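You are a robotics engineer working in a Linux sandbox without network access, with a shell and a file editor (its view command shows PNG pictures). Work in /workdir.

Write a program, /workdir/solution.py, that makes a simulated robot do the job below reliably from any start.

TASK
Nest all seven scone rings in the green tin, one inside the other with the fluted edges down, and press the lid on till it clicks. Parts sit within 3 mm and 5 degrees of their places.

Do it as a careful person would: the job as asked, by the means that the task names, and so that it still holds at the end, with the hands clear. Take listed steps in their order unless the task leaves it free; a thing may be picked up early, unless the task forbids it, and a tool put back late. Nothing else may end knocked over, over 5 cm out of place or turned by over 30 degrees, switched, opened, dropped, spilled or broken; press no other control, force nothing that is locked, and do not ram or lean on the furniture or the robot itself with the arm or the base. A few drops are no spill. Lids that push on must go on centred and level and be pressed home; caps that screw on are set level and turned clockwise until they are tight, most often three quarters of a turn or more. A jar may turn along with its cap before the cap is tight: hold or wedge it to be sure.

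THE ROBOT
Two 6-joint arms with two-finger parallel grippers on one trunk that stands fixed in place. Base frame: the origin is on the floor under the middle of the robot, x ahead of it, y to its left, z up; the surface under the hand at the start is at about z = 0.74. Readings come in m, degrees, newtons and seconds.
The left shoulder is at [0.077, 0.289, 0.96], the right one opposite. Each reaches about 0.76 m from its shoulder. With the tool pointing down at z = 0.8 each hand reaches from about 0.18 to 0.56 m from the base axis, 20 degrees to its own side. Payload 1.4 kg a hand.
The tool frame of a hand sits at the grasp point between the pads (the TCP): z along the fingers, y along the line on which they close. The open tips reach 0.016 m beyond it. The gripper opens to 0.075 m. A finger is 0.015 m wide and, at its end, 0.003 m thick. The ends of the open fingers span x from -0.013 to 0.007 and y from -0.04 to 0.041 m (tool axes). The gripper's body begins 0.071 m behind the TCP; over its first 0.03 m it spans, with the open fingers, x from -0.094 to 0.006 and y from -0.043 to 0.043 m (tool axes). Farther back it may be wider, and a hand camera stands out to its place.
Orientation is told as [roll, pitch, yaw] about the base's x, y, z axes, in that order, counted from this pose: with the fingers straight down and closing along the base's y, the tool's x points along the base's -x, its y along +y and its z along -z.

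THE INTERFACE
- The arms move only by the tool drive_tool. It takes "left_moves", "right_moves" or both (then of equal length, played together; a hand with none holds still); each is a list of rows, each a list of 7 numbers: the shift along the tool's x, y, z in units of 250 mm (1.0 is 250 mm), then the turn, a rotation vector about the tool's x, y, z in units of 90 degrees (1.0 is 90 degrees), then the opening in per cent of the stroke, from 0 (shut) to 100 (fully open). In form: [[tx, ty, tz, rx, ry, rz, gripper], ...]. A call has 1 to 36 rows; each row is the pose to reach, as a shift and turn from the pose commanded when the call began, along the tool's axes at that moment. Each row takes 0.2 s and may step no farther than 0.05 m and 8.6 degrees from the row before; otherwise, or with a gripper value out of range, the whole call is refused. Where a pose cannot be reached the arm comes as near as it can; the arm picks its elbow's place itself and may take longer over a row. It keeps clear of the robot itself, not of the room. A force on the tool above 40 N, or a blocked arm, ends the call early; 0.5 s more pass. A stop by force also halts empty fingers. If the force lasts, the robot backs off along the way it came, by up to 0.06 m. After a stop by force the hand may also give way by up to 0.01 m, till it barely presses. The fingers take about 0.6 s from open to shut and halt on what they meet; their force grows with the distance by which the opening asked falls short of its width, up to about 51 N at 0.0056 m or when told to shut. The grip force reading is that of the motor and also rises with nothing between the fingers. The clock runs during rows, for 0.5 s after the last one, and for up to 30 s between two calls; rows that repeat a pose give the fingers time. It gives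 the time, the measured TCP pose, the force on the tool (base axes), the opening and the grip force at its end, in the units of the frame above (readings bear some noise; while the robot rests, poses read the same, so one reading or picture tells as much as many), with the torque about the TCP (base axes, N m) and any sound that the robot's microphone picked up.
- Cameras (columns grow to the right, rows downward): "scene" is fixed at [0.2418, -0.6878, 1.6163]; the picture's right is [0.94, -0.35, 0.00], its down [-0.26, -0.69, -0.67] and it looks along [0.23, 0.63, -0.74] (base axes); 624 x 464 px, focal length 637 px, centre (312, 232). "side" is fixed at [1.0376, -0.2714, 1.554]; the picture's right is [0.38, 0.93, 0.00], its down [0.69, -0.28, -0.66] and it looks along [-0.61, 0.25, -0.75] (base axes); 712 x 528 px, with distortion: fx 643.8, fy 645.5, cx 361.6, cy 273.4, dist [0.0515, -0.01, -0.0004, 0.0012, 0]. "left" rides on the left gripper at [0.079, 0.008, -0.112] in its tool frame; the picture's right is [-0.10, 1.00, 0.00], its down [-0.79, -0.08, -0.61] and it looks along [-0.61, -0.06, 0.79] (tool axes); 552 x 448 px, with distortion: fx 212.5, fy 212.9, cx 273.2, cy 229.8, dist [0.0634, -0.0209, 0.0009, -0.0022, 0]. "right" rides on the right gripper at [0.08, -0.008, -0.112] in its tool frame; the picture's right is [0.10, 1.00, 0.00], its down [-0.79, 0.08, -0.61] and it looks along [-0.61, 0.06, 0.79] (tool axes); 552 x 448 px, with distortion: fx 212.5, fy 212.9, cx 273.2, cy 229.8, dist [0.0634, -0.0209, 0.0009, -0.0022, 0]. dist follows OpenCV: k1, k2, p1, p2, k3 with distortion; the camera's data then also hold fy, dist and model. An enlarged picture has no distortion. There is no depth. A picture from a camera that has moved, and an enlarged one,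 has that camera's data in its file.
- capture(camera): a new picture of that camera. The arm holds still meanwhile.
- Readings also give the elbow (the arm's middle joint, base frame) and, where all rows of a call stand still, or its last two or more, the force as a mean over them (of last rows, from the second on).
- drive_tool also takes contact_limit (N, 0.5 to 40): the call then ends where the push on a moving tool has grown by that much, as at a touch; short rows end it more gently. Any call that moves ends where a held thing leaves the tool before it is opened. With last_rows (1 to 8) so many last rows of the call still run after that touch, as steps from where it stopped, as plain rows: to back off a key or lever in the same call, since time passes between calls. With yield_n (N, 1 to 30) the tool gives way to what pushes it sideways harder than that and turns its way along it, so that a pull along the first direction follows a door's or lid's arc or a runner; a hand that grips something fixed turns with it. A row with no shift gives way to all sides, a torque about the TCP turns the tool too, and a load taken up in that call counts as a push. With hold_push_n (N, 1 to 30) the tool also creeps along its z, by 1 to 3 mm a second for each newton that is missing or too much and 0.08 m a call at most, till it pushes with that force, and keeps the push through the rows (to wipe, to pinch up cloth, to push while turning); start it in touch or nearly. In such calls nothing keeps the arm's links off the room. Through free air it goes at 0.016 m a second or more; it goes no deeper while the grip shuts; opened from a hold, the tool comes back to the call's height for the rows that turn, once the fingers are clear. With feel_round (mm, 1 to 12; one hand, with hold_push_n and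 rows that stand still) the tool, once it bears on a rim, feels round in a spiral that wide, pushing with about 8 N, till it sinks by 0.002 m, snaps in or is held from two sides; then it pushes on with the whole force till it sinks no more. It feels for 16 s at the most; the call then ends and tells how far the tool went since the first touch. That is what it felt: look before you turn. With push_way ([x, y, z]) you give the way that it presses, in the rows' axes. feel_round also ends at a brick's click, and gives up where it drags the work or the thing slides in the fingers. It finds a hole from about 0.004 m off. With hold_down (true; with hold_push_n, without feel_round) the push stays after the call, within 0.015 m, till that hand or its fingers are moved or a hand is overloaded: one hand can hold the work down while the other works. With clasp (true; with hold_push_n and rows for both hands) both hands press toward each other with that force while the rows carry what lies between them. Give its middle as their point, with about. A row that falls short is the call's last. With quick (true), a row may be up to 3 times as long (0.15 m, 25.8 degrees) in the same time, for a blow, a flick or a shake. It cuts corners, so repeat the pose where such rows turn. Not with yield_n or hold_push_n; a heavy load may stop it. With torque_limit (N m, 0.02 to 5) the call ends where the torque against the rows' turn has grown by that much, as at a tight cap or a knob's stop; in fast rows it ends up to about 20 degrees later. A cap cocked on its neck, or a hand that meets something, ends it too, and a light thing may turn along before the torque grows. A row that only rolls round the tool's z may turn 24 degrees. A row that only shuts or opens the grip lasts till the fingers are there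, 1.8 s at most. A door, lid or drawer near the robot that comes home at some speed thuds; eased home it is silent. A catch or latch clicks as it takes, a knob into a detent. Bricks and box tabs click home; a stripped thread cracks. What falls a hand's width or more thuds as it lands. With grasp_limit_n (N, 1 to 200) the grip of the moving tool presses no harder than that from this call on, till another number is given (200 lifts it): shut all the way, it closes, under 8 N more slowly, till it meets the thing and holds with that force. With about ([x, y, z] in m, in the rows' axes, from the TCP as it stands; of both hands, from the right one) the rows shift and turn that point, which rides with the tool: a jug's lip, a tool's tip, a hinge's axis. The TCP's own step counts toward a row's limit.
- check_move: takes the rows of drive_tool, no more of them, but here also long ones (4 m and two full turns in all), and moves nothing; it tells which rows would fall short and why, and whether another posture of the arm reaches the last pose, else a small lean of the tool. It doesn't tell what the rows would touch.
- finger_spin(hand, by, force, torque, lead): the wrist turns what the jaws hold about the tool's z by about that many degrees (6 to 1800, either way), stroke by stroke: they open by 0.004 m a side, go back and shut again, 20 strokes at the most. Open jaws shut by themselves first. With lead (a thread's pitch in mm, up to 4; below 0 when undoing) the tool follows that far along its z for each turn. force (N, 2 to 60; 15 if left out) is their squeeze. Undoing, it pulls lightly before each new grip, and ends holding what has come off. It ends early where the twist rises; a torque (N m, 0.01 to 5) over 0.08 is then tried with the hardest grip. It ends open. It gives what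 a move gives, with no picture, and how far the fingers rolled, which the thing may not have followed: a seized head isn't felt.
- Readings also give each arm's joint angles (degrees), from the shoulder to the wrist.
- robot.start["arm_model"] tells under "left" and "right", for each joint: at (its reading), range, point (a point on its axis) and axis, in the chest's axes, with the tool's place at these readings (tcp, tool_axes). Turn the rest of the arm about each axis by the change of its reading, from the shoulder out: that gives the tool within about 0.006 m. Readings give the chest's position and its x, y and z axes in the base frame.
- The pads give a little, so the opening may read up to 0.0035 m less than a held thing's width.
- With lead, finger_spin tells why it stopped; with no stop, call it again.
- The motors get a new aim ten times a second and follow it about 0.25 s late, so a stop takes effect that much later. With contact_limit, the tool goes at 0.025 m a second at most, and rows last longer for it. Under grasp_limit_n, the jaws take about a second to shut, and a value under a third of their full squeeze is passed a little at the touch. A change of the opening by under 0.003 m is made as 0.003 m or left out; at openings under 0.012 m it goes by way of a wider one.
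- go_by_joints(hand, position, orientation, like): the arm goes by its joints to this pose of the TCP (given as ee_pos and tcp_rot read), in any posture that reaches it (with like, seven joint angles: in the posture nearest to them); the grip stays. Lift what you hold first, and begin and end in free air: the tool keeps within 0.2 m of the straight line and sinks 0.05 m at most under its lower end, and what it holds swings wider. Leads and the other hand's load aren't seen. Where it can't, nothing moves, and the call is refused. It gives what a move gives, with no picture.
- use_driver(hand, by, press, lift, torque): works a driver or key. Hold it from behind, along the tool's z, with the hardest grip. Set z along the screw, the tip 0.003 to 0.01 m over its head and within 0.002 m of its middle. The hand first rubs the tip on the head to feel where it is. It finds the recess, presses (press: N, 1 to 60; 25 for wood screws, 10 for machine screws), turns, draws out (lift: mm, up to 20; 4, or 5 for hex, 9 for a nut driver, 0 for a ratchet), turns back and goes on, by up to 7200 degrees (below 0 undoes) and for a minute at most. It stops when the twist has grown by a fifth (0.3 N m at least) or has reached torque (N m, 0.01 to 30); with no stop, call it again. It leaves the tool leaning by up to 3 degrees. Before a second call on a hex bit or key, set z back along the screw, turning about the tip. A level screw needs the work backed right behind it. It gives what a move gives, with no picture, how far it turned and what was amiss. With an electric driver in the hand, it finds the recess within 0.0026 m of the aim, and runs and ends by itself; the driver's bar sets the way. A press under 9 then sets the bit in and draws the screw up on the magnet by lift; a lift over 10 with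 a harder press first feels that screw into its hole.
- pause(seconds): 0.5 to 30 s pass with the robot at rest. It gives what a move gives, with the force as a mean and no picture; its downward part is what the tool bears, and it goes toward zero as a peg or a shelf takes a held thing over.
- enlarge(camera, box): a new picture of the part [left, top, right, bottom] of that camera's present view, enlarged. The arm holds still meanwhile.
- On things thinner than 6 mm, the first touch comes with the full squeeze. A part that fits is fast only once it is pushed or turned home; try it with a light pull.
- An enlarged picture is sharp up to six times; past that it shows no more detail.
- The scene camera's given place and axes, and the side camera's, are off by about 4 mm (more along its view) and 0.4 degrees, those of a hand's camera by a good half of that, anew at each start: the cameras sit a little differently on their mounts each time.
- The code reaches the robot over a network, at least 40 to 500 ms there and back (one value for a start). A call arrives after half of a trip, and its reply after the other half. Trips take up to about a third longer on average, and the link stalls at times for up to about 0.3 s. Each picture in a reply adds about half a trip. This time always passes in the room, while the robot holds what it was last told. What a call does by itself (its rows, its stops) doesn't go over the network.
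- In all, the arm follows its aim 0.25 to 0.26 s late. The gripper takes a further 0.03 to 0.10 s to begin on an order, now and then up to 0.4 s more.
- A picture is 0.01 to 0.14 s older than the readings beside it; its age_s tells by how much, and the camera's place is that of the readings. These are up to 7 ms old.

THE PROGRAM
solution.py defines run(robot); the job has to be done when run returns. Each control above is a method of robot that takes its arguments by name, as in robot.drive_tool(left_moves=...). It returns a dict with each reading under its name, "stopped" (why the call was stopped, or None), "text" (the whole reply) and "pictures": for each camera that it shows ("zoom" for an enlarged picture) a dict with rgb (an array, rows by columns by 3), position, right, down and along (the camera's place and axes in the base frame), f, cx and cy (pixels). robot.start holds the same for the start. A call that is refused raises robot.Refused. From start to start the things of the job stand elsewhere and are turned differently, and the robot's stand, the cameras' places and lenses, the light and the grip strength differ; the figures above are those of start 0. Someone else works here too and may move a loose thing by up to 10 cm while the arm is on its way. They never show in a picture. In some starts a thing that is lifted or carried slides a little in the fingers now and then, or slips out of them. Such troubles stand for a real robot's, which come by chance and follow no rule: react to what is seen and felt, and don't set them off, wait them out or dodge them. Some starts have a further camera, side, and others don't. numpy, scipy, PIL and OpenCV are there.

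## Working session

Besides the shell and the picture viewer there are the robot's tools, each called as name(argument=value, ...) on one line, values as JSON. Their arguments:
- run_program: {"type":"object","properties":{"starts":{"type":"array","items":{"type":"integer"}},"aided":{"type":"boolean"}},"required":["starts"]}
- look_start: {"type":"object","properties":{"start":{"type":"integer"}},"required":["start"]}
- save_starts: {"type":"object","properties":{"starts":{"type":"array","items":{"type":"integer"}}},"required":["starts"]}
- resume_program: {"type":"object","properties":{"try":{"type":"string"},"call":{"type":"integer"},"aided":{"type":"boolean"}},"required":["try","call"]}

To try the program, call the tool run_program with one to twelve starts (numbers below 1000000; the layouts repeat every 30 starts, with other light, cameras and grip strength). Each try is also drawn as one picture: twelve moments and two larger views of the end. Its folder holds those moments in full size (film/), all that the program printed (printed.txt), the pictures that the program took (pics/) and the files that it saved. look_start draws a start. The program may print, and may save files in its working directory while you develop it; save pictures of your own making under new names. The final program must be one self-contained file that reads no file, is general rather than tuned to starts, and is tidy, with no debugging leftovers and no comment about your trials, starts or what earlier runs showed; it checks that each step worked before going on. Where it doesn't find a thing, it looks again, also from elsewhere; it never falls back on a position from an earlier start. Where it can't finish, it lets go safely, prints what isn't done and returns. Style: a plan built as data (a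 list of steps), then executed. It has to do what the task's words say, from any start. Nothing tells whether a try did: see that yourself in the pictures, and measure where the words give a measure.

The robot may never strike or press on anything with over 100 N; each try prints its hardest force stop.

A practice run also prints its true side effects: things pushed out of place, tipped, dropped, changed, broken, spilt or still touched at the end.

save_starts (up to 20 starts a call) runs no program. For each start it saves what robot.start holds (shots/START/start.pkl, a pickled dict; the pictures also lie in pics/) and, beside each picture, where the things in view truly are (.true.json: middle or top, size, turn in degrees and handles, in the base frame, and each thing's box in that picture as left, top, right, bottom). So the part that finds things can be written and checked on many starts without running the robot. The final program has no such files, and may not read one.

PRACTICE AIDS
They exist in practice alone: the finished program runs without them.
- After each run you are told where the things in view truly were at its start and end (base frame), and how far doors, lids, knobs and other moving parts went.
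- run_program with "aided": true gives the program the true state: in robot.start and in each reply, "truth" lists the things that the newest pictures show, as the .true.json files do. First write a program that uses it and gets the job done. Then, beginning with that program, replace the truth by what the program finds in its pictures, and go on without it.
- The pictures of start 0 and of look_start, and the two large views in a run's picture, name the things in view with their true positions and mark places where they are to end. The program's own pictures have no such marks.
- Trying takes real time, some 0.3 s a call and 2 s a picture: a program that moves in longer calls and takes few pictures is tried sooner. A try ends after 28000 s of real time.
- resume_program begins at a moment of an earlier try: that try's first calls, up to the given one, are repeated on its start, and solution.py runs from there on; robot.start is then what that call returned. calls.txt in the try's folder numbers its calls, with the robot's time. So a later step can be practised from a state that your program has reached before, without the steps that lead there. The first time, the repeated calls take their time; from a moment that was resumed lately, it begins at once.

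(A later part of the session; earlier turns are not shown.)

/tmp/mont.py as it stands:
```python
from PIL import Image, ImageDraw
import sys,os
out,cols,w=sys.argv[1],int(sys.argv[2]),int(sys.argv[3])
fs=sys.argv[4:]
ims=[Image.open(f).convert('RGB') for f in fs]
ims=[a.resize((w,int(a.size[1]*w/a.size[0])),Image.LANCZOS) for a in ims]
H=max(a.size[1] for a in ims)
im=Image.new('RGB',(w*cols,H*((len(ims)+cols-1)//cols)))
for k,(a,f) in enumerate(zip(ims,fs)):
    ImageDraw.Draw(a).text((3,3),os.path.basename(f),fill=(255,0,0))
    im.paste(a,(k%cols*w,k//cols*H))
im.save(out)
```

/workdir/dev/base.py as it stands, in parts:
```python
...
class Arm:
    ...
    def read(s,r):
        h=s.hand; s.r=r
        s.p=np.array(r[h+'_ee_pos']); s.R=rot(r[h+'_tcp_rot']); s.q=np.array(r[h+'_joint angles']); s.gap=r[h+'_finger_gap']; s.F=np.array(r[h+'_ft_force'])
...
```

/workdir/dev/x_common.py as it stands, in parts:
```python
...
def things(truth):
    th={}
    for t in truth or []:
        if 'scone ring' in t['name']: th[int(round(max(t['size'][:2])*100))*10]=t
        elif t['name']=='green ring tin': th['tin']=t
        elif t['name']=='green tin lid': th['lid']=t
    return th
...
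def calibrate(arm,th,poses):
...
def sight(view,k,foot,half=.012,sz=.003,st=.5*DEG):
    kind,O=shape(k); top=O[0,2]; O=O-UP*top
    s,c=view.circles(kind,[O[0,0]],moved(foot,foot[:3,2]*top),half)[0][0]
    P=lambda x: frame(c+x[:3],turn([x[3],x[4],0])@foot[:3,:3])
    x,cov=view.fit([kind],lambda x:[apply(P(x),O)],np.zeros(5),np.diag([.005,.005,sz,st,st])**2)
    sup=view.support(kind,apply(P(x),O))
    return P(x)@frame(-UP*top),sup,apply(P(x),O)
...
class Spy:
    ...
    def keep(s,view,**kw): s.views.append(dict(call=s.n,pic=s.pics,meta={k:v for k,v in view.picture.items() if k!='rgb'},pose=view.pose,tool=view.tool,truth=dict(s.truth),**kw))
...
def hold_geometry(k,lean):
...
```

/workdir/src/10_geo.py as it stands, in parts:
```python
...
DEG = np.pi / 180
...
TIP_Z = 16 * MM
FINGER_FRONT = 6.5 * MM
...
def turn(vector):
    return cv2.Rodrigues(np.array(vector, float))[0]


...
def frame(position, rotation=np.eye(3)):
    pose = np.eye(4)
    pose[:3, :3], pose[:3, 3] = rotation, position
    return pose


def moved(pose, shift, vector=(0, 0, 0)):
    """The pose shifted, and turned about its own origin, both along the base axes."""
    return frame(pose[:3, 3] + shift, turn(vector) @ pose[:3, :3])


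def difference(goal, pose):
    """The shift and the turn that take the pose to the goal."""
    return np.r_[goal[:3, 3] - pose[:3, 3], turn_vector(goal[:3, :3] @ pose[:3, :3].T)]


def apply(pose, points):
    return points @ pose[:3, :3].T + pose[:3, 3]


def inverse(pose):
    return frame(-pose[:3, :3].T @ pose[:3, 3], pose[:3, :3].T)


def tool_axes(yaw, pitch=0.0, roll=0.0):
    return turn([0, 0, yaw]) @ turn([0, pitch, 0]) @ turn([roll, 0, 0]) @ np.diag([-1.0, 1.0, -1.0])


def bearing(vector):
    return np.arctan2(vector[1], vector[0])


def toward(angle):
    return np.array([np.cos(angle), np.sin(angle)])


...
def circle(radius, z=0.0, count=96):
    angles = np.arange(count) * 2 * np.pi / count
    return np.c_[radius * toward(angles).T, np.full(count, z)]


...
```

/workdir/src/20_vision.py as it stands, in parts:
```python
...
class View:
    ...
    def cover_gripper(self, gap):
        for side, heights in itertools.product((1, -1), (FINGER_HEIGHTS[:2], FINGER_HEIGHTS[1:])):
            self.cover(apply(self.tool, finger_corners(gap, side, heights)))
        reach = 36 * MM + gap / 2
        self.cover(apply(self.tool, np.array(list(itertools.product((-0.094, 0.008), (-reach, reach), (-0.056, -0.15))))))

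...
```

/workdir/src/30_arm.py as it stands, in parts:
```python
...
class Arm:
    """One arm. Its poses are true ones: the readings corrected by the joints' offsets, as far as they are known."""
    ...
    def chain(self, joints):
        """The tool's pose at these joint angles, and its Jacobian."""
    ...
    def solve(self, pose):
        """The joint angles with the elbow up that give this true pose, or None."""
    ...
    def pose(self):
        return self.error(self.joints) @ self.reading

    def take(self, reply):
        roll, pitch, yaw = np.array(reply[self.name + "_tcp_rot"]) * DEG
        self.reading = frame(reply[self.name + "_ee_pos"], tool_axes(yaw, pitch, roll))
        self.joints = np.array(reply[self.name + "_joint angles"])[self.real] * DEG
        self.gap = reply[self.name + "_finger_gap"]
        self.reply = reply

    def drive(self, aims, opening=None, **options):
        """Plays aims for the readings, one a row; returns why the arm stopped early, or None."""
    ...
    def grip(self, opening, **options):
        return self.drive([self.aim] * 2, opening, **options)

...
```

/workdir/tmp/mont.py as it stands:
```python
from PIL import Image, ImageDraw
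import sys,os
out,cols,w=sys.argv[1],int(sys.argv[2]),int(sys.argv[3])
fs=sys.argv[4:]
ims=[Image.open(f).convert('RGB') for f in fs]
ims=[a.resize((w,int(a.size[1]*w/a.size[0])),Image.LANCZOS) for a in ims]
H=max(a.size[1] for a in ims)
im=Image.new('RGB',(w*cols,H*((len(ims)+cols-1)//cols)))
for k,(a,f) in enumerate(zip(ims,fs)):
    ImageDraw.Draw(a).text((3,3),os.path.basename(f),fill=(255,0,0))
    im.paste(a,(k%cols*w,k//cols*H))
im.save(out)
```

```bash
cd /workdir && cat > dev/a5.py <<'E'
import pickle,sys,numpy as np,types
exec(open('src/10_geo.py').read()+open('src/20_vision.py').read()+open('src/30_arm.py').read())
np.set_printoptions(precision=2,suppress=True,linewidth=220)
run,start,h=sys.argv[1],int(sys.argv[2]),'left'
log,views=pickle.load(open(run+'/log.pkl','rb'))
st=pickle.load(open(f'shots/{start}/start.pkl','rb'))
a=Arm(types.SimpleNamespace(start=st),h)
def ik(P,q):
    q=q.copy()
    for _ in range(8):
        R,J=a.chain(q); q+=np.linalg.solve(J,difference(P,R))
    return q
aim=a.reading; qp=ik(a.reading,a.joints); cp=qp; rec=[]
for n,k,kw,r in log:
    rows=kw.get(h+'_moves')
    if not rows: continue
    row=np.array(rows[-1]); aim=aim@frame(row[:3]*.25,turn(row[3:6]*90*DEG)); a.take(r)
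    if r['stopped']: aim=a.reading
    q=ik(a.reading,a.joints); c=ik(aim,a.joints)
    rec.append((n,len(rows),q,c,q-qp,c-cp,a.joints,r[h+'_ft_force'])); qp,cp=q,c
pickle.dump(rec,open('tmp/rec.pkl','wb'))
for n,m,q,c,dq,dc,j,F in rec:
    if int(sys.argv[3])<=n<=int(sys.argv[4]): print(n,m,'dcmd',dc/DEG,'dq',dq/DEG,'e',(c-q)/DEG,'ik-read',(q-j)/DEG)
E
python dev/a5.py runs/008_start28 28 44 130
```

```text
45 19 dcmd [ 48.71  46.3  -75.7   43.39  -0.03  -0.13] dq [ 49.07  44.39 -74.69  43.42   0.5    0.13] e [-0.13  0.71 -1.86  1.9  -0.43 -0.29] ik-read [ 0.04 -0.03 -0.08  0.   -0.02  0.03]
47 1 dcmd [ 0.12  0.17  1.32 -1.11 -0.21 -0.08] dq [-0.01  0.52  1.   -1.02 -0.03 -0.31] e [-0.    0.35 -1.53  1.82 -0.62 -0.06] ik-read [ 0.04 -0.   -0.08  0.08  0.05  0.03]
48 1 dcmd [ 0.14 -0.03  0.14  0.03 -0.2   0.09] dq [ 0.15  0.19 -0.18  0.28 -0.21  0.05] e [-0.01  0.13 -1.21  1.56 -0.62 -0.02] ik-read [-0.01  0.09 -0.27  0.16  0.05 -0.02]
49 4 dcmd [-0.01  1.9   2.93 -5.34  0.41 -0.01] dq [-0.11  2.16  2.16 -4.73  0.01 -0.01] e [ 0.09 -0.14 -0.44  0.95 -0.21 -0.02] ik-read [-0.03 -0.05 -0.   -0.06 -0.04 -0.03]
50 1 dcmd [ 0.09 -0.27 -0.11  0.56 -0.1   0.03] dq [ 0.09  0.09 -0.15  0.26 -0.01 -0.01] e [ 0.09 -0.5  -0.41  1.25 -0.31  0.03] ik-read [-0.04  0.04 -0.15  0.1  -0.05 -0.04]
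51 1 dcmd [ 0.02 -0.26 -0.13  0.47 -0.1   0.02] dq [-0.01 -0.06  0.05  0.01 -0.   -0.01] e [ 0.12 -0.7  -0.59  1.72 -0.41  0.05] ik-read [-0.04  0.08 -0.1   0.11 -0.05 -0.05]
52 1 dcmd [ 0.02 -0.21 -0.18  0.47 -0.1   0.02] dq [0.11 0.01 0.05 0.54 0.08 0.01] e [ 0.03 -0.92 -0.82  1.64 -0.6   0.06] ik-read [-0.04  0.09 -0.16  0.05 -0.07  0.06]
53 1 dcmd [-0.05  0.01 -0.61  0.38 -0.15 -0.  ] dq [-0.08 -0.07 -0.68  0.56  0.01  0.02] e [ 0.07 -0.83 -0.75  1.47 -0.75  0.04] ik-read [-0.02  0.02 -0.14  0.11  0.04 -0.03]
54 2 dcmd [ 0.  0. -0.  0.  0.  0.] dq [-0.08 -0.23  0.34 -0.32 -0.19  0.02] e [ 0.15 -0.61 -1.09  1.79 -0.56  0.03] ik-read [-0.   -0.01  0.   -0.01 -0.05 -0.01]
55 3 dcmd [-0.08 -1.06 -0.24  1.17  0.46 -0.07] dq [-0.01 -0.85 -0.23  1.19  0.29 -0.11] e [ 0.08 -0.82 -1.1   1.77 -0.4   0.06] ik-read [-0.01 -0.06 -0.03 -0.02 -0.06 -0.02]
57 16 dcmd [-48.1  -38.56  57.66 -19.1    0.    -0.2 ] dq [-48.33 -38.16  57.31 -19.35  -0.21  -0.63] e [ 0.3  -1.22 -0.75  2.02 -0.18  0.49] ik-read [-0.04 -0.02 -0.01 -0.07  0.03 -0.04]
59 1 dcmd [-2.22 -0.37  0.94 -0.55 -0.07 -2.22] dq [-2.16 -0.3   0.95 -0.64 -0.06 -1.96] e [ 0.24 -1.29 -0.75  2.11 -0.19  0.24] ik-read [-0.    0.08 -0.06 -0.01 -0.04  0.09]
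60 1 dcmd [-0.08  1.06  0.67 -1.73 -0.   -0.08] dq [ 0.18  0.45  0.39 -1.64  0.08 -0.02] e [-0.02 -0.68 -0.47  2.02 -0.27  0.18] ik-read [-0.02  0.03 -0.08  0.05  0.05 -0.02]
61 1 dcmd [-0.42  0.3   0.44 -0.34 -0.08  1.18] dq [-0.26  0.42  0.35 -0.28 -0.05  1.14] e [-0.18 -0.79 -0.39  1.96 -0.3   0.22] ik-read [-0.08  0.05 -0.03  0.07 -0.    0.01]
62 1 dcmd [-0.15  0.99  0.73 -1.71 -0.   -0.15] dq [-0.01  0.83  0.63 -1.46 -0.   -0.01] e [-0.31 -0.63 -0.29  1.71 -0.31  0.08] ik-read [ 0.01 -0.02  0.01  0.01 -0.    0.  ]
63 1 dcmd [-0.14  1.39  0.62 -2.   -0.   -0.14] dq [-0.11  1.4   0.53 -1.93 -0.   -0.01] e [-0.34 -0.65 -0.2   1.64 -0.31 -0.04] ik-read [-0.   -0.01  0.04 -0.02 -0.   -0.01]
64 1 dcmd [-0.04  1.25  0.55 -1.79 -0.   -0.04] dq [-0.05  1.15  0.73 -1.88  0.    0.05] e [-0.32 -0.56 -0.38  1.73 -0.31 -0.13] ik-read [ 0.05  0.04  0.06 -0.1   0.    0.04]
65 1 dcmd [ 0.    1.24  0.18 -1.41  0.    0.  ] dq [-0.11  1.27  0.07 -1.34 -0.   -0.11] e [-0.21 -0.59 -0.28  1.65 -0.31 -0.01] ik-read [-0.06  0.01 -0.07  0.06 -0.   -0.07]
66 1 dcmd [ 0.11  0.62  0.28 -0.9   0.    0.11] dq [ 0.05  0.41  0.29 -0.8   0.    0.05] e [-0.15 -0.37 -0.29  1.55 -0.31  0.05] ik-read [-0.01  0.01  0.03 -0.04 -0.   -0.02]
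68 2 dcmd [ 0. -0.  0. -0.  0.  0.] dq [-0.11  0.32  0.01 -0.13 -0.2  -0.01] e [-0.04 -0.69 -0.3   1.68 -0.11  0.06] ik-read [-0.02  0.03 -0.07  0.03 -0.   -0.03]
69 4 dcmd [-0.25 -4.26 -2.02  5.84  0.15  1.32] dq [-0.05 -4.01 -1.34  5.14 -0.05  1.25] e [-0.24 -0.94 -0.98  2.38  0.1   0.13] ik-read [ 0.03  0.02 -0.01 -0.03 -0.05  0.02]
72 12 dcmd [ 16.81  28.56 -48.87  20.3    0.     0.2 ] dq [ 16.46  27.53 -48.94  21.11   0.22   0.36] e [ 0.11  0.1  -0.9   1.57 -0.12 -0.03] ik-read [-0.01  0.05 -0.15  0.08 -0.03 -0.02]
74 1 dcmd [-0.13  0.04  1.31 -0.96 -0.06 -0.05] dq [-0.18  0.02  2.1  -1.42 -0.12  0.02] e [ 0.16  0.11 -1.69  2.03 -0.07 -0.1 ] ik-read [ 0.   -0.03 -0.05 -0.04 -0.05 -0.  ]
75 1 dcmd [-0.    0.26 -0.77  0.54 -0.   -0.03] dq [ 0.08  0.06 -1.02  0.16  0.12 -0.12] e [ 0.08  0.32 -1.44  2.4  -0.18 -0.02] ik-read [-0.01 -0.07  0.13 -0.08 -0.03 -0.02]
76 1 dcmd [-0.05 -0.05  0.48 -0.   -0.06  0.02] dq [ 0.08  0.17 -0.34  0.56 -0.01  0.08] e [-0.06  0.1  -0.62  1.84 -0.24 -0.07] ik-read [-0.03  0.   -0.01 -0.01 -0.04 -0.04]
77 1 dcmd [-0.12 -0.05  0.53 -0.24 -0.06 -0.04] dq [-0.24  0.16  0.98  0.06 -0.13 -0.04] e [ 0.07 -0.11 -1.06  1.53 -0.16 -0.07] ik-read [ 0.03  0.06 -0.13  0.15  0.03  0.02]
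78 1 dcmd [ 0.06  0.21 -0.89  0.32  0.01  0.03] dq [ 0.17 -0.06 -0.78  0.04  0.22  0.06] e [-0.04  0.16 -1.18  1.81 -0.38 -0.11] ik-read [-0.01  0.1  -0.1   0.09  0.05 -0.02]
79 4 dcmd [-0.05  2.29  2.68 -5.69  0.17  0.07] dq [ 0.02  2.39  1.74 -4.73 -0.09 -0.08] e [-0.1   0.06 -0.24  0.85 -0.12  0.05] ik-read [ 0.01 -0.01  0.04 -0.04 -0.04  0.  ]
80 1 dcmd [-0.07 -0.18  0.17  0.35 -0.06  0.01] dq [-0.16 -0.04  0.54 -0.19 -0.01 -0.06] e [-0.01 -0.07 -0.61  1.38 -0.16  0.11] ik-read [ 0.05 -0.06  0.07 -0.13  0.05 -0.06]
81 1 dcmd [ 0.05 -0.05 -0.42  0.65 -0.05  0.08] dq [ 0.12  0.2  -0.53  0.53 -0.    0.12] e [-0.08 -0.32 -0.51  1.51 -0.21  0.07] ik-read [ 0.07  0.04 -0.05 -0.    0.05  0.06]
82 1 dcmd [-0.04 -0.14 -0.11  0.34 -0.05 -0.02] dq [-0.14 -0.12  0.03 -0.01  0.   -0.04] e [ 0.02 -0.35 -0.65  1.86 -0.26  0.1 ] ik-read [ 0.03  0.02 -0.02 -0.02  0.05  0.02]
83 1 dcmd [ 0.07 -0.08 -0.08  0.3  -0.05  0.04] dq [ 0.05 -0.03  0.01  0.02 -0.   -0.05] e [ 0.04 -0.41 -0.74  2.14 -0.31  0.2 ] ik-read [-0.03 -0.01 -0.02  0.01  0.05 -0.03]
84 1 dcmd [ 0.04 -0.06 -0.08  0.27 -0.05  0.06] dq [ 0.01  0.03 -0.03  0.71 -0.02  0.01] e [ 0.07 -0.49 -0.78  1.7  -0.35  0.24] ik-read [-0.01  0.02 -0.05  0.02  0.03 -0.02]
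85 1 dcmd [ 0.02  0.13 -0.41  0.07 -0.04  0.05] dq [-0.02  0.11 -0.84  0.63  0.    0.08] e [ 0.1  -0.48 -0.35  1.14 -0.4   0.21] ik-read [ 0.07  0.03 -0.09  0.04  0.04  0.06]
86 1 dcmd [ 0.03  0.01  0.31 -0.48 -0.04  0.01] dq [ 0.15 -0.12 -0.   -0.57  0.12 -0.05] e [-0.01 -0.35 -0.04  1.23 -0.56  0.27] ik-read [ 0.02  0.01 -0.09  0.07 -0.05 -0.09]
87 1 dcmd [-0.07 -0.11  0.68 -0.39 -0.1   0.01] dq [-0.04 -0.03  0.97 -0.44 -0.11  0.06] e [-0.05 -0.43 -0.33  1.28 -0.55  0.21] ik-read [-0.02 -0.02  0.07 -0.07  0.04  0.08]
88 1 dcmd [-0.05  0.07 -0.36  0.22 -0.05 -0.03] dq [-0.14  0.05 -0.2   0.14 -0.2   0.06] e [ 0.04 -0.41 -0.48  1.36 -0.4   0.12] ik-read [ 0.04  0.04 -0.13  0.07  0.05  0.03]
89 2 dcmd [ 0. -0.  0. -0.  0.  0.] dq [ 0.09  0.15 -0.64  0.39  0.1  -0.01] e [-0.05 -0.56  0.16  0.97 -0.5   0.13] ik-read [ 0.03 -0.01  0.03 -0.04 -0.05  0.03]
90 3 dcmd [ 0.02 -1.6  -0.79  1.79  0.5  -0.21] dq [ 0.15 -1.29  0.03  1.06  0.21  0.05] e [-0.18 -0.87 -0.67  1.7  -0.21 -0.13] ik-read [-0.02 -0.    0.06  0.03 -0.05  0.08]
92 9 dcmd [-14.67 -32.39  45.45 -13.06   0.     0.33] dq [-14.83 -32.55  45.12 -12.58  -0.1   -0.13] e [-0.02 -0.71 -0.34  1.21 -0.11  0.33] ik-read [ 0.05 -0.05  0.09 -0.05  0.05  0.04]
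94 1 dcmd [-0.93  0.87  0.32 -1.18 -0.03 -0.93] dq [-0.85  0.36  0.16 -1.22 -0.   -0.45] e [-0.1  -0.21 -0.18  1.25 -0.13 -0.15] ik-read [ 0.1  -0.09  0.04 -0.07  0.05  0.1 ]
95 1 dcmd [-0.2   0.29  0.25 -0.11 -0.04  0.35] dq [-0.1   0.43  0.45 -0.38 -0.    0.2 ] e [-0.21 -0.34 -0.37  1.52 -0.17 -0.  ] ik-read [ 0.01 -0.06 -0.01  0.06  0.05 -0.  ]
96 1 dcmd [-0.07  1.04  0.56 -1.59 -0.   -0.07] dq [-0.07  1.03  0.63 -1.76  0.    0.03] e [-0.2  -0.34 -0.44  1.69 -0.18 -0.1 ] ik-read [ 0.04 -0.03  0.02 -0.    0.05  0.13]
97 1 dcmd [-0.01  0.95  0.54 -1.49 -0.   -0.01] dq [-0.03  1.02  0.48 -1.41 -0.   -0.03] e [-0.18 -0.41 -0.39  1.61 -0.17 -0.08] ik-read [ 0.    0.09 -0.09  0.09  0.05  0.1 ]
98 1 dcmd [ 0.02  1.22  0.48 -1.71  0.    0.02] dq [-0.24  1.15  0.68 -1.83 -0.01 -0.14] e [ 0.08 -0.34 -0.59  1.73 -0.17  0.08] ik-read [ 0.06  0.04 -0.01  0.06  0.04 -0.04]
99 1 dcmd [ 0.14  0.21 -0.38  0.35 -0.04  0.44] dq [ 0.05  0.1  -0.01  0.2   0.11  0.45] e [ 0.17 -0.24 -0.96  1.87 -0.31  0.07] ik-read [ 0.01  0.04 -0.02 -0.04  0.05  0.  ]
100 1 dcmd [ 0.09  0.2  -0.47  0.3  -0.1   0.2 ] dq [ 0.3   0.3  -0.53 -0.08 -0.08  0.2 ] e [-0.04 -0.33 -0.9   2.25 -0.33  0.07] ik-read [ 0.01  0.04 -0.15  0.09  0.07  0.  ]
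101 1 dcmd [-0.16 -0.12  0.05  0.26 -0.06 -0.01] dq [-0.36  0.07 -0.12  0.25 -0.41 -0.26] e [ 0.16 -0.52 -0.73  2.26  0.03  0.32] ik-read [-0.05  0.01  0.03 -0.06 -0.05  0.04]
102 1 dcmd [-0.    1.    0.74 -1.74 -0.   -0.  ] dq [-0.06  1.    0.19 -1.08  0.1  -0.06] e [ 0.21 -0.52 -0.19  1.61 -0.07  0.37] ik-read [-0.    0.01  0.01  0.05  0.05 -0.01]
103 1 dcmd [ 0.12  0.1   0.28 -0.35  0.1   0.22] dq [ 0.11  0.41  0.22 -0.23  0.1   0.41] e [ 0.22 -0.83 -0.13  1.49 -0.07  0.18] ik-read [ 0.01  0.02 -0.17  0.12  0.05 -0.  ]
104 1 dcmd [-0.    1.14  0.15 -1.28 -0.   -0.  ] dq [ 0.02  1.02  0.21 -1.34 -0.1   0.02] e [ 0.2  -0.71 -0.19  1.54  0.03  0.16] ik-read [ 0.02 -0.06  0.04 -0.01 -0.05  0.02]
105 1 dcmd [-0.07  0.69  0.21 -0.91 -0.   -0.07] dq [-0.11  0.42  0.16 -0.68  0.   -0.11] e [ 0.25 -0.44 -0.14  1.32  0.03  0.21] ik-read [ 0.01 -0.04  0.01  0.   -0.05  0.  ]
106 1 dcmd [ 0.1   0.11  0.18 -0.35  0.1   0.05] dq [ 0.09  0.1  -0.   -0.1   0.    0.09] e [ 0.26 -0.43  0.04  1.07  0.13  0.17] ik-read [-0.   -0.04  0.1  -0.1  -0.05 -0.01]
108 2 dcmd [-0. -0.  0. -0. -0. -0.] dq [ 0.07  0.07  0.08 -0.14  0.2   0.07] e [ 0.19 -0.5  -0.04  1.22 -0.08  0.1 ] ik-read [-0.03  0.03 -0.01 -0.04  0.05 -0.04]
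109 4 dcmd [-0.21 -4.79 -1.49  5.47  0.07 -0.19] dq [-0.11 -4.23 -0.73  4.56  0.01 -0.01] e [ 0.09 -1.06 -0.8   2.13 -0.02 -0.07] ik-read [ 0.06  0.   -0.04  0.02  0.07  0.05]
112 9 dcmd [ -0.07  22.74 -37.9   15.17  -0.    -0.33] dq [ -0.16  21.33 -38.6   16.57  -0.01  -0.66] e [ 0.18  0.34 -0.1   0.73 -0.01  0.26] ik-read [-0.    0.04 -0.04 -0.01  0.06 -0.01]
114 1 dcmd [-0.5   0.71  1.15 -1.37 -0.01 -0.04] dq [-0.31  0.61  1.79 -1.6   0.08 -0.01] e [-0.02  0.43 -0.74  0.95 -0.11  0.22] ik-read [-0.01 -0.05  0.04 -0.01  0.04 -0.02]
115 1 dcmd [-0.25  0.43 -0.64  0.29 -0.05  0.06] dq [-0.29  0.44 -0.19 -0.15 -0.1   0.11] e [ 0.02  0.43 -1.19  1.39 -0.05  0.17] ik-read [-0.   -0.01  0.05 -0.06  0.04 -0.01]
116 1 dcmd [-0.04  0.12 -0.55  0.46  0.    0.06] dq [ 0.12  0.33 -0.83  0.31  0.01  0.02] e [-0.15  0.23 -0.91  1.55 -0.06  0.21] ik-read [ 0.02  0.11 -0.08  0.05 -0.05  0.01]
117 1 dcmd [-0.14 -0.2   0.2   0.13 -0.    0.02] dq [-0.28 -0.15  0.1  -0.25  0.01  0.12] e [-0.    0.18 -0.8   1.92 -0.07  0.11] ik-read [ 0.04 -0.03  0.11 -0.1  -0.04  0.03]
118 1 dcmd [ 0.08 -0.16  0.26  0.19 -0.01  0.03] dq [ 0.14  0.19 -0.08  0.79 -0.02  0.04] e [-0.06 -0.18 -0.46  1.32 -0.05  0.11] ik-read [ 0.08  0.06 -0.07  0.09  0.04  0.07]
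119 1 dcmd [-0.03 -0.06 -0.09 -0.02  0.   -0.03] dq [-0.06 -0.1   0.01 -0.21  0.01 -0.06] e [-0.04 -0.14 -0.56  1.51 -0.06  0.14] ik-read [ 0.02 -0.04  0.04 -0.02 -0.06  0.01]
120 4 dcmd [ 0.06  2.7   1.89 -5.43  0.06 -0.1 ] dq [-0.    2.38  1.36 -4.55  0.02 -0.  ] e [ 0.02  0.17 -0.03  0.63 -0.02  0.04] ik-read [ 0.01 -0.06  0.1  -0.07 -0.03  0.01]
121 1 dcmd [ 0.02 -0.1   0.33  0.15 -0.01  0.03] dq [-0.03  0.1   1.01 -0.31 -0.02 -0.03] e [ 0.07 -0.02 -0.71  1.08 -0.01  0.09] ik-read [-0.01 -0.06  0.01  0.03  0.04 -0.02]
122 1 dcmd [ 0.04  0.04 -0.83  0.77  0.    0.05] dq [ 0.08 -0.03 -0.36  0.09  0.01  0.08] e [ 0.03  0.06 -1.18  1.76 -0.01  0.06] ik-read [ 0.06  0.01  0.05 -0.08 -0.05  0.06]
123 1 dcmd [-0.02 -0.   -0.42  0.56 -0.   -0.01] dq [-0.09  0.   -0.5   0.4  -0.   -0.09] e [ 0.1   0.05 -1.11  1.93 -0.02  0.14] ik-read [-0.03  0.01 -0.04  0.02 -0.05 -0.03]
124 1 dcmd [ 0.05 -0.04  0.04  0.19 -0.    0.06] dq [ 0.14  0.09 -0.36  0.57 -0.01  0.04] e [ 0.01 -0.08 -0.71  1.55 -0.01  0.16] ik-read [ 0.02  0.1  -0.1   0.09 -0.05  0.01]
125 2 dcmd [-0. -0.  0. -0. -0. -0.] dq [-0.02 -0.06  0.08 -0.22  0.   -0.02] e [ 0.03 -0.03 -0.79  1.77 -0.02  0.18] ik-read [-0.    0.04 -0.03 -0.03 -0.05 -0.01]
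126 3 dcmd [-0.09 -2.1  -0.13  1.55  0.01 -0.12] dq [-0.06 -1.43 -0.16  1.59  0.    0.04] e [-0.   -0.7  -0.76  1.73 -0.01  0.02] ik-read [ 0.04  0.01  0.02 -0.04 -0.05  0.03]
128 6 dcmd [  1.99 -26.48  34.57  -8.09   0.     0.22] dq [  1.79 -26.3   34.94  -8.44  -0.     0.09] e [ 0.2  -0.88 -1.14  2.08 -0.    0.15] ik-read [ 0.03  0.11 -0.04  0.02  0.05  0.02]
130 1 dcmd [-0.72  0.7  -0.51 -0.19 -0.02 -0.72] dq [-0.39  0.02 -0.01 -0.1  -0.01 -0.29] e [-0.13 -0.19 -1.63  1.99 -0.02 -0.28] ik-read [ 0.03  0.02 -0.06  0.02  0.04  0.03]
```

```bash
cd /workdir && sed -n '255,264p' runs/008_start28/calls.txt | cut -c1-200; cat > solution.py <<'E'
import numpy as np
def run(robot):
    def show(tag,r): print(tag,r['left_ee_pos'],r['left_ft_force'],r['left_finger_gap'],r['left_grip_force'],r['stopped'])
    def look():
        r=robot.enlarge(camera='left',box=[200,120,350,242]); 
        for t in r.get('truth',[]):
            if 'ring' in t['name'] and max(t['size'][:2])<.036: print('   ',t['centre'],t['tilt'])
    print([k for k in robot.start])
    look()
    for g in (5,8.2,11.4,14.6,17.8):
        r=robot.drive_tool(left_moves=[[0,0,0,0,0,0,g/.75]]*2); show(g,r); look()
        if r['stopped']: break
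E
```

```text
255 255.3 s drive_tool
256 256.6 s drive_tool
257 257.4 s drive_tool
258 258.2 s drive_tool
259 259.0 s drive_tool
260 259.9 s drive_tool
261 260.8 s drive_tool
262 262.2 s drive_tool
263 262.4 s enlarge
264 265.3 s drive_tool
```

resume_program(try="008_start28", call=260, aided=true)

```text
start 28: the program ran to its end; ended at 266 s after 11 calls; force stops 2, the hardest at 48 N; side effects: ring is still touched; picture: runs/009_start28/film.png
truly, at the start (base frame, m): green ring tin middle [0.316, 0.404, 0.76], turned 24.0 degrees; fluted scone ring middle [0.321, 0.184, 0.756], turned -87.0 degrees; fluted scone ring middle [0.41, 0.307, 0.756], turned -89.0 degrees; fluted scone ring middle [0.534, -0.027, 0.756], turned 32.0 degrees; fluted scone ring middle [0.426, 0.468, 0.756], turned 33.0 degrees; fluted scone ring middle [0.485, 0.363, 0.756], turned -130.0 degrees; fluted scone ring middle [0.472, 0.101, 0.756], turned 19.0 degrees; fluted scone ring middle [0.581, 0.22, 0.756], turned 136.0 degrees; green tin lid middle [0.29, 0.652, 0.757], turned -52.0 degrees; leaflet middle [0.65, 0.473, 0.873], turned -45.0 degrees
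truly, at the end (base frame, m): green ring tin middle [0.318, 0.413, 0.76], turned 26.0 degrees; fluted scone ring middle [0.318, 0.187, 0.757], turned -83.0 degrees; fluted scone ring middle [0.407, 0.306, 0.756], turned -86.0 degrees; fluted scone ring middle [0.32, 0.413, 0.76], turned 91.0 degrees; fluted scone ring middle [0.32, 0.413, 0.76], turned 33.0 degrees; fluted scone ring middle [0.32, 0.412, 0.76], turned -113.0 degrees; fluted scone ring middle [0.319, 0.414, 0.76], turned 68.0 degrees; fluted scone ring middle [0.318, 0.415, 0.76], turned 163.0 degrees; green tin lid middle [0.29, 0.652, 0.757], turned -52.0 degrees; leaflet middle [0.65, 0.473, 0.873], turned -45.0 degrees
['stopped', 'text', 'clock', 'left_ee_pos', 'left_tcp_rot', 'left_ft_force', 'left_wrist_torque', 'left_finger_gap', 'left_grip_force', 'left_joint angles', 'left_elbow', 'right_ee_pos', 'right_tcp_rot', 'right_ft_force', 'right_wrist_torque', 'right_finger_gap', 'right_grip_force', 'right_joint angles', 'right_elbow', "left joints allow a turn about the tool's z of", 'chest position', 'chest axes', 'stops so far', 'truth', 'pictures', 'arm_model']
    [0.321, 0.184, 0.756] 0
5 [0.3163, 0.1827, 0.7826] [-1.1, 0.1, -0.7] 0.0042 0.0 None
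    [0.321, 0.184, 0.756] 0
8.2 [0.3162, 0.1826, 0.7827] [0.4, 0.2, -0.2] 0.0083 0.2 None
    [0.321, 0.184, 0.756] 0
11.4 [0.3162, 0.1825, 0.7827] [0.1, 0.4, -0.7] 0.0113 0.1 None
    [0.321, 0.185, 0.756] 0
14.6 [0.3174, 0.1822, 0.7848] [-1.0, -0.5, 0.6] 0.0143 0.1 None
    [0.317, 0.187, 0.757] 6
17.8 [0.3168, 0.1819, 0.7856] [3.9, -0.9, 0.9] 0.0162 0.1 None
    [0.318, 0.187, 0.757] 6
```

```bash
cd /workdir && ls runs/009_start28/pics; python tmp/mont.py tmp/m.png 3 500 $(ls runs/009_start28/pics/*zoom.png | tail -6)
```

```text
295_zoom.json
295_zoom.png
297_zoom.json
297_zoom.png
300_zoom.json
300_zoom.png
302_zoom.json
302_zoom.png
304_zoom.json
304_zoom.png
306_zoom.json
306_zoom.png
```

View /workdir/tmp/m.png

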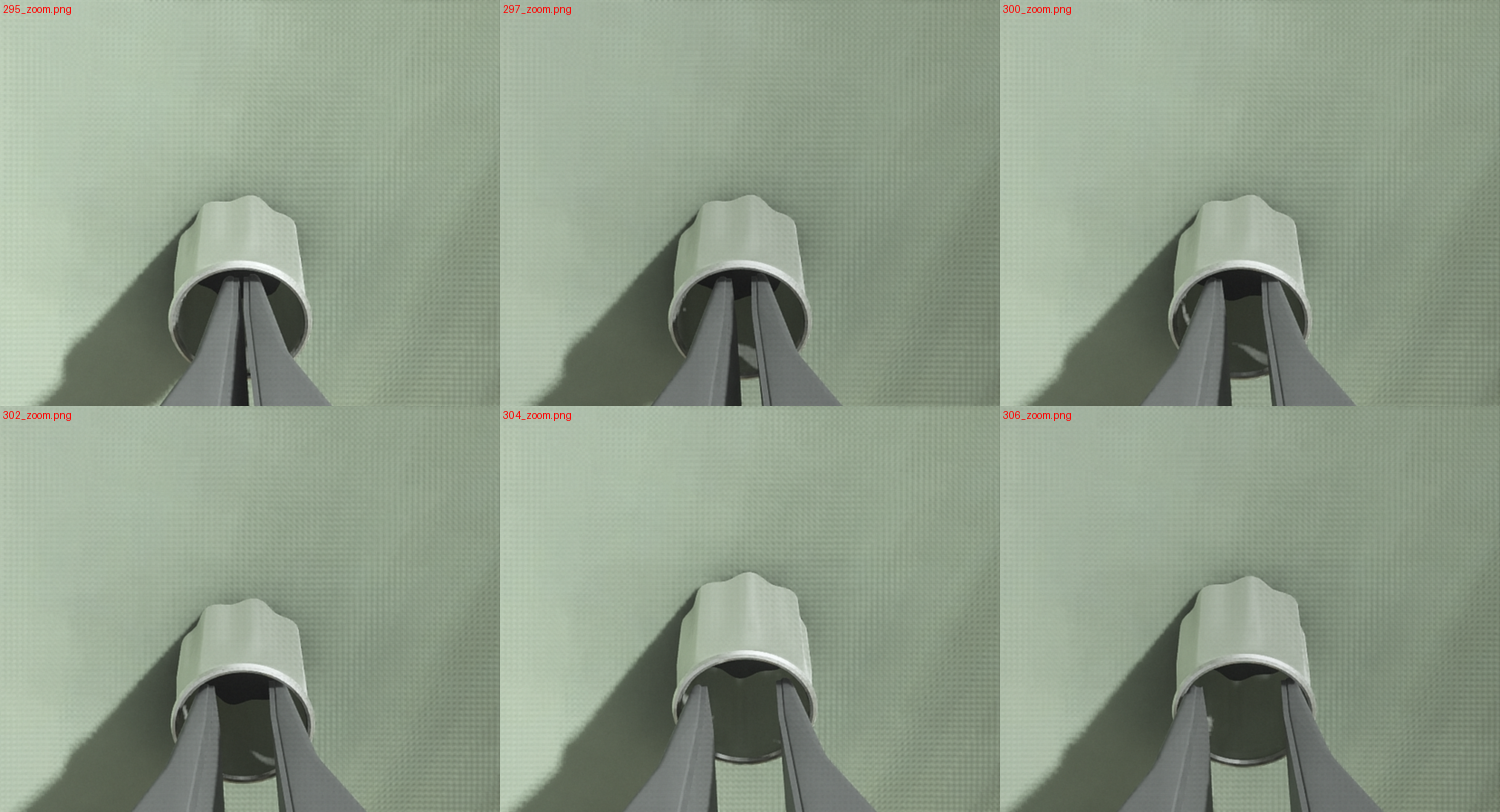

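```bash
cd /workdir && cat > tmp/t.py <<'E'
import pickle
log,views=pickle.load(open('runs/008_start28/log.pkl','rb'))
for n,k,kw,r in log:
    if 14<=n<=30 or 226<=n<=232 or 259<=n<=263: print(n,k,[(t['centre'],t['tilt']) for t in r.get('truth',[]) if 'ring' in t['name'] and abs(max(t['size'][:2])-(.09 if n<100 else .04 if n<240 else .03))<.004])
print(log[20][3])
E
python tmp/t.py; cat dev/truth.py; python -c "
import json;print(json.dumps(json.load(open('/workdir/shots/0/pics/000_scene.true.json')))[:900])" 2>/dev/null || ls shots/0 shots/0/pics
```

```text
14 drive_tool [([0.581, 0.22, 0.756], 0)]
15 drive_tool [([0.581, 0.221, 0.756], 0)]
16 drive_tool [([0.578, 0.221, 0.768], 1)]
17 enlarge [([0.578, 0.221, 0.768], 1)]
18 drive_tool [([0.315, 0.396, 0.808], 1)]
19 enlarge [([0.315, 0.396, 0.808], 1)]
20 drive_tool [([0.317, 0.404, 0.802], 0)]
21 drive_tool [([0.319, 0.405, 0.796], 1)]
22 drive_tool [([0.32, 0.405, 0.795], 1)]
23 drive_tool [([0.32, 0.405, 0.795], 1)]
24 drive_tool [([0.32, 0.404, 0.795], 1)]
25 drive_tool [([0.32, 0.404, 0.795], 2)]
26 drive_tool [([0.32, 0.404, 0.794], 2)]
27 drive_tool [([0.32, 0.404, 0.794], 3)]
28 drive_tool [([0.32, 0.404, 0.794], 3)]
29 drive_tool [([0.32, 0.404, 0.781], 19)]
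30 drive_tool [([0.321, 0.404, 0.781], 19)]
226 drive_tool [([0.41, 0.307, 0.756], 0)]
227 drive_tool [([0.41, 0.307, 0.756], 0)]
228 drive_tool [([0.407, 0.306, 0.756], 0)]
229 drive_tool [([0.407, 0.306, 0.756], 0)]
230 enlarge [([0.407, 0.306, 0.756], 0)]
231 drive_tool [([0.407, 0.306, 0.756], 0)]
232 enlarge [([0.407, 0.306, 0.756], 0)]
259 drive_tool [([0.321, 0.184, 0.756], 0)]
260 drive_tool [([0.321, 0.184, 0.756], 0)]
261 drive_tool [([0.356, 0.229, 0.757], 83)]
262 drive_tool [([0.375, 0.28, 0.754], 90)]
263 enlarge [([0.375, 0.28, 0.754], 90)]
{'stopped': None, 'clock': 30.8, 'left_ee_pos': [0.3158, 0.4067, 0.8081], 'left_tcp_rot': [-0.9, -15.8, 23.7], 'left_ft_force': [-3.6, 0.1, 2.7], 'left_wrist_torque': [0.03, 0.05, 0.03], 'left_finger_gap': 0.07, 'left_grip_force': 0.0, 'left_joint angles': [-23.2, 10.2, 0.0, 135.6, 18.5, 89.2, 0.5], 'left_elbow': [0.1211, 0.3259, 1.22], 'right_ee_pos': [0.273, -0.3497, 0.9796], 'right_tcp_rot': [-0.9, -0.1, 0.0], 'right_ft_force': [1.7, 0.2, 1.2], 'right_wrist_torque': [-0.09, -0.06, -0.01], 'right_finger_gap': 0.075, 'right_grip_force': 0.2, 'right_joint angles': [-10.5, -2.5, 0.0, 107.2, 75.1, 90.8, -10.5], 'right_elbow': [0.0681, -0.3011, 1.224], "left joints allow a turn about the tool's z of": [120.0, -120.0], 'chest position': [-0.0, 0.0001, 0.96], 'chest axes': [[1.0, 0.0, 0.0], [0.0, 1.0, 0.0], [0.0, 0.0, 1.0]], 'truth': [{'name': 'green ring tin', 'centre': [0.316, 0.404, 0.76], 'size': [0.102, 0.102, 0.04], 'yaw': 24.0, 'tilt': 0, 'foot_top_z': [0.74, 0.78]}, {'name': 'fluted scone ring', 'centre': [0.321, 0.184, 0.756], 'size': [0.03, 0.03, 0.032], 'yaw': -87.0, 'tilt': 0, 'foot_top_z': [0.74, 0.772]}, {'name': 'fluted scone ring', 'centre': [0.41, 0.307, 0.756], 'size': [0.04, 0.04, 0.032], 'yaw': -89.0, 'tilt':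 0, 'foot_top_z': [0.74, 0.772]}, {'name': 'fluted scone ring', 'centre': [0.534, -0.027, 0.756], 'size': [0.05, 0.05, 0.032], 'yaw': 32.0, 'tilt': 0, 'foot_top_z': [0.74, 0.772]}, {'name': 'fluted scone ring', 'centre': [0.426, 0.468, 0.756], 'size': [0.06, 0.06, 0.032], 'yaw': 33.0, 'tilt': 0, 'foot_top_z': [0.74, 0.772]}, {'name': 'fluted scone ring', 'centre': [0.485, 0.363, 0.756], 'size': [0.07, 0.07, 0.032], 'yaw': -130.0, 'tilt': 0, 'foot_top_z': [0.74, 0.772]}, {'name': 'fluted scone ring', 'centre': [0.472, 0.101, 0.756], 'size': [0.08, 0.08, 0.032], 'yaw': 19.0, 'tilt': 0, 'foot_top_z': [0.74, 0.772]}, {'name': 'fluted scone ring', 'centre': [0.319, 0.405, 0.796], 'size': [0.09, 0.09, 0.032], 'yaw': 166.0, 'tilt': 1, 'foot_top_z': [0.779, 0.812]}, {'name': 'green tin lid', 'centre': [0.29, 0.652, 0.757], 'size': [0.11, 0.11, 0.033], 'yaw': -52.0, 'tilt': 0, 'foot_top_z': [0.74, 0.773]}, {'name': 'leaflet', 'centre': [0.65, 0.473, 0.873], 'size': [0.42, 0.193, 0.265], 'yaw': -45.0, 'tilt': 0, 'foot_top_z': [0.74, 1.005]}]}
import pickle, json, glob, numpy as np
def layout(i):
    th={}
    for f in glob.glob(f'/workdir/shots/{i}/pics/*.true.json'):
        for t in json.load(open(f))['things']:
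            if 'scone ring' in t['name']: th[int(round(t['size'][0]*100))*10]=np.array(t['centre'][:2])
            elif t['name']=='green ring tin': th['tin']=np.array(t['centre'][:2])
            elif t['name']=='green tin lid': th['lid']=np.array(t['centre'][:2])
    return th
{"time_s": 0.0, "things": [{"name": "green ring tin", "centre": [0.57, -0.084, 0.76], "size": [0.102, 0.102, 0.04], "yaw": 64.0, "tilt": 0, "foot_top_z": [0.74, 0.78], "box": [337, 239, 398, 300]}, {"name": "fluted scone ring", "centre": [0.469, 0.092, 0.756], "size": [0.03, 0.03, 0.032], "yaw": -120.0, "tilt": 0, "foot_top_z": [0.74, 0.772], "box": [271, 204, 287, 228]}, {"name": "fluted scone ring", "centre": [0.453, -0.088, 0.756], "size": [0.04, 0.04, 0.032], "yaw": 61.0, "tilt": 0, "foot_top_z": [0.74, 0.772], "box": [292, 277, 317, 307]}, {"name": "fluted scone ring", "centre": [0.545, -0.24, 0.756], "size": [0.05, 0.05, 0.032], "yaw": -2.0, "tilt": 0, "foot_top_z": [0.74, 0.772], "box": [376, 329, 411, 368]}, {"name": "fluted scone ring", "centre": [0.556, 0.062, 0.756], "size": [0.06, 0.06, 0.032], "yaw": 126.0, "tilt": 0, "foot_top_z": [0.74, 0.772], "box": [313, 198, 345, 233]}
```

```bash
cd /workdir && cat > dev/e5.py <<'E'
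def go(robot):
    th=robot.truth; A={h:Arm(robot,h) for h in ('left','right')}
    def now(k): 
        t=things(a.reply.get('truth')).get(k)
        return None if t is None else (np.array(t['centre']),t['tilt'])
    def lean_for(arm,p):
        for lean in np.arange(0,31,3)*DEG:
            j=arm.solve(frame(np.r_[p[:2],.85],tool_axes(bearing(np.array(p[:2])-arm.base),-lean)))
            if j is not None and j[2]>36*DEG: return lean
    rings=[k for k in th if k not in('tin','lid')]
    name=max(A,key=lambda h:sum(lean_for(A[h],th[k]['centre']) is not None for k in rings)); a=A[name]; b=A['left' if name=='right' else 'right']
    s=1 if name=='left' else -1
    b.go(frame([.27,-s*.36,.98],tool_axes(0)))
    def axes(p,lean=0,dy=0): return tool_axes(bearing(np.array(p[:2])-a.base)+dy*DEG,-lean)
    P=lambda p,dy=0: frame(p,axes(p,0,dy))
    calibrate(a,th,[P([.36,s*.2,.95]),P([.40,s*.2,.88],45),P([.40,s*.1,.88],-45)])
    tr=lambda k: np.r_[th[k]['centre'][:2],th[k]['foot_top_z'][0]]
    for k in rings:
      for mode in (['out'] if k<=60 else ['wall','in']):
        a.look(); lean=lean_for(a,tr(k))
        if lean is None or th[k]['tilt']>5: continue
        c,sn=np.cos(lean),np.sin(lean); depth=.009
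        if mode=='in': h,d,u,gap=hold_geometry(k,lean); wide=gap-.012; shut=gap+.004; side=0
        else: h=depth; d=TIP_Z*c+FINGER_FRONT*sn-h; u=(TIP_Z-h/2)*sn+.002*c; shut=0; side=0 if mode=='out' else s*(k/2000-.001); wide=k/1000+.012 if mode=='out' else .014
        def tool(p,up):
            R=axes(p,lean); return frame(np.r_[p[:2]-u*toward(bearing(p[:2]-a.base)),p[2]+.032+d+up]+R[:,1]*side,R)
        a.go(moved(a.pose,[0,0,.85-a.pose[2,3]]),tool(tr(k),.06),tool(tr(k),h+.014),opening=wide)
        v=a.look(circle(k/2000+.02,.03)+tr(k)); v.cover_gripper(a.gap); robot.keep(v,tag='above',k=k,gap=a.gap)
        F,sup,O=sight(v,k,frame(tr(k)),sz=.001); p=F[:3,3]; err=p-tr(k)
        for up in (h+.007,h+.002,h/2,0):
            m=difference(tool(p,up),a.pose); a.drive([moved(a.aim,m[:3]*f) for f in (.5,1)])
        e=difference(tool(p,0),a.pose)[:3]*1000; c0=now(k)
        st=a.grip(shut); c1=now(k); g0=a.gap; z0=a.pose[2,3]
        rel=lambda: None if now(k) is None else (apply(inverse(a.pose),now(k)[0]+err)*1000,now(k)[1])
        r0=rel(); a.go(tool(p,.02),pace=.01); out=[rel()]
        v=a.look(circle(k/2000+.02,.05)+tr(k)); robot.keep(v,tag='held_'+mode,k=k,gap=a.gap)
        for dx,dy in ((0,0),(-.06,.07),(-.06,-.07),(0,0)):
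            a.go(tool(p+[dx,dy,0],.06)); out.append(rel())
        up=.0005 if mode=='in' else .0105
        for uu in (.03,.02,up):
            m=difference(tool(p,uu),a.pose); a.drive([moved(a.aim,m[:3]*f) for f in (.5,1)])
        c2=now(k); g1=a.gap; a.grip(wide if mode=='in' else g1+.008); c3=now(k)
        f=lambda r:'%s t%d'%(np.round(r[0]-r0[0]).astype(int),r[1]) if r and r0 else '?'
        print(k,mode,'lean',round(lean/DEG),'e',e,'gripshift',(c1[0]-c0[0])*1000,c1[1],'gap',g0,g1,st,'|',*map(f,out),'| drop',(c3[0]-c2[0])*1000,c2[1],c3[1])
        a.go(tool(p,.04))
E
cat src/[123]0*.py dev/x_common.py dev/e5.py > solution.py
```

```text
(no output)
```

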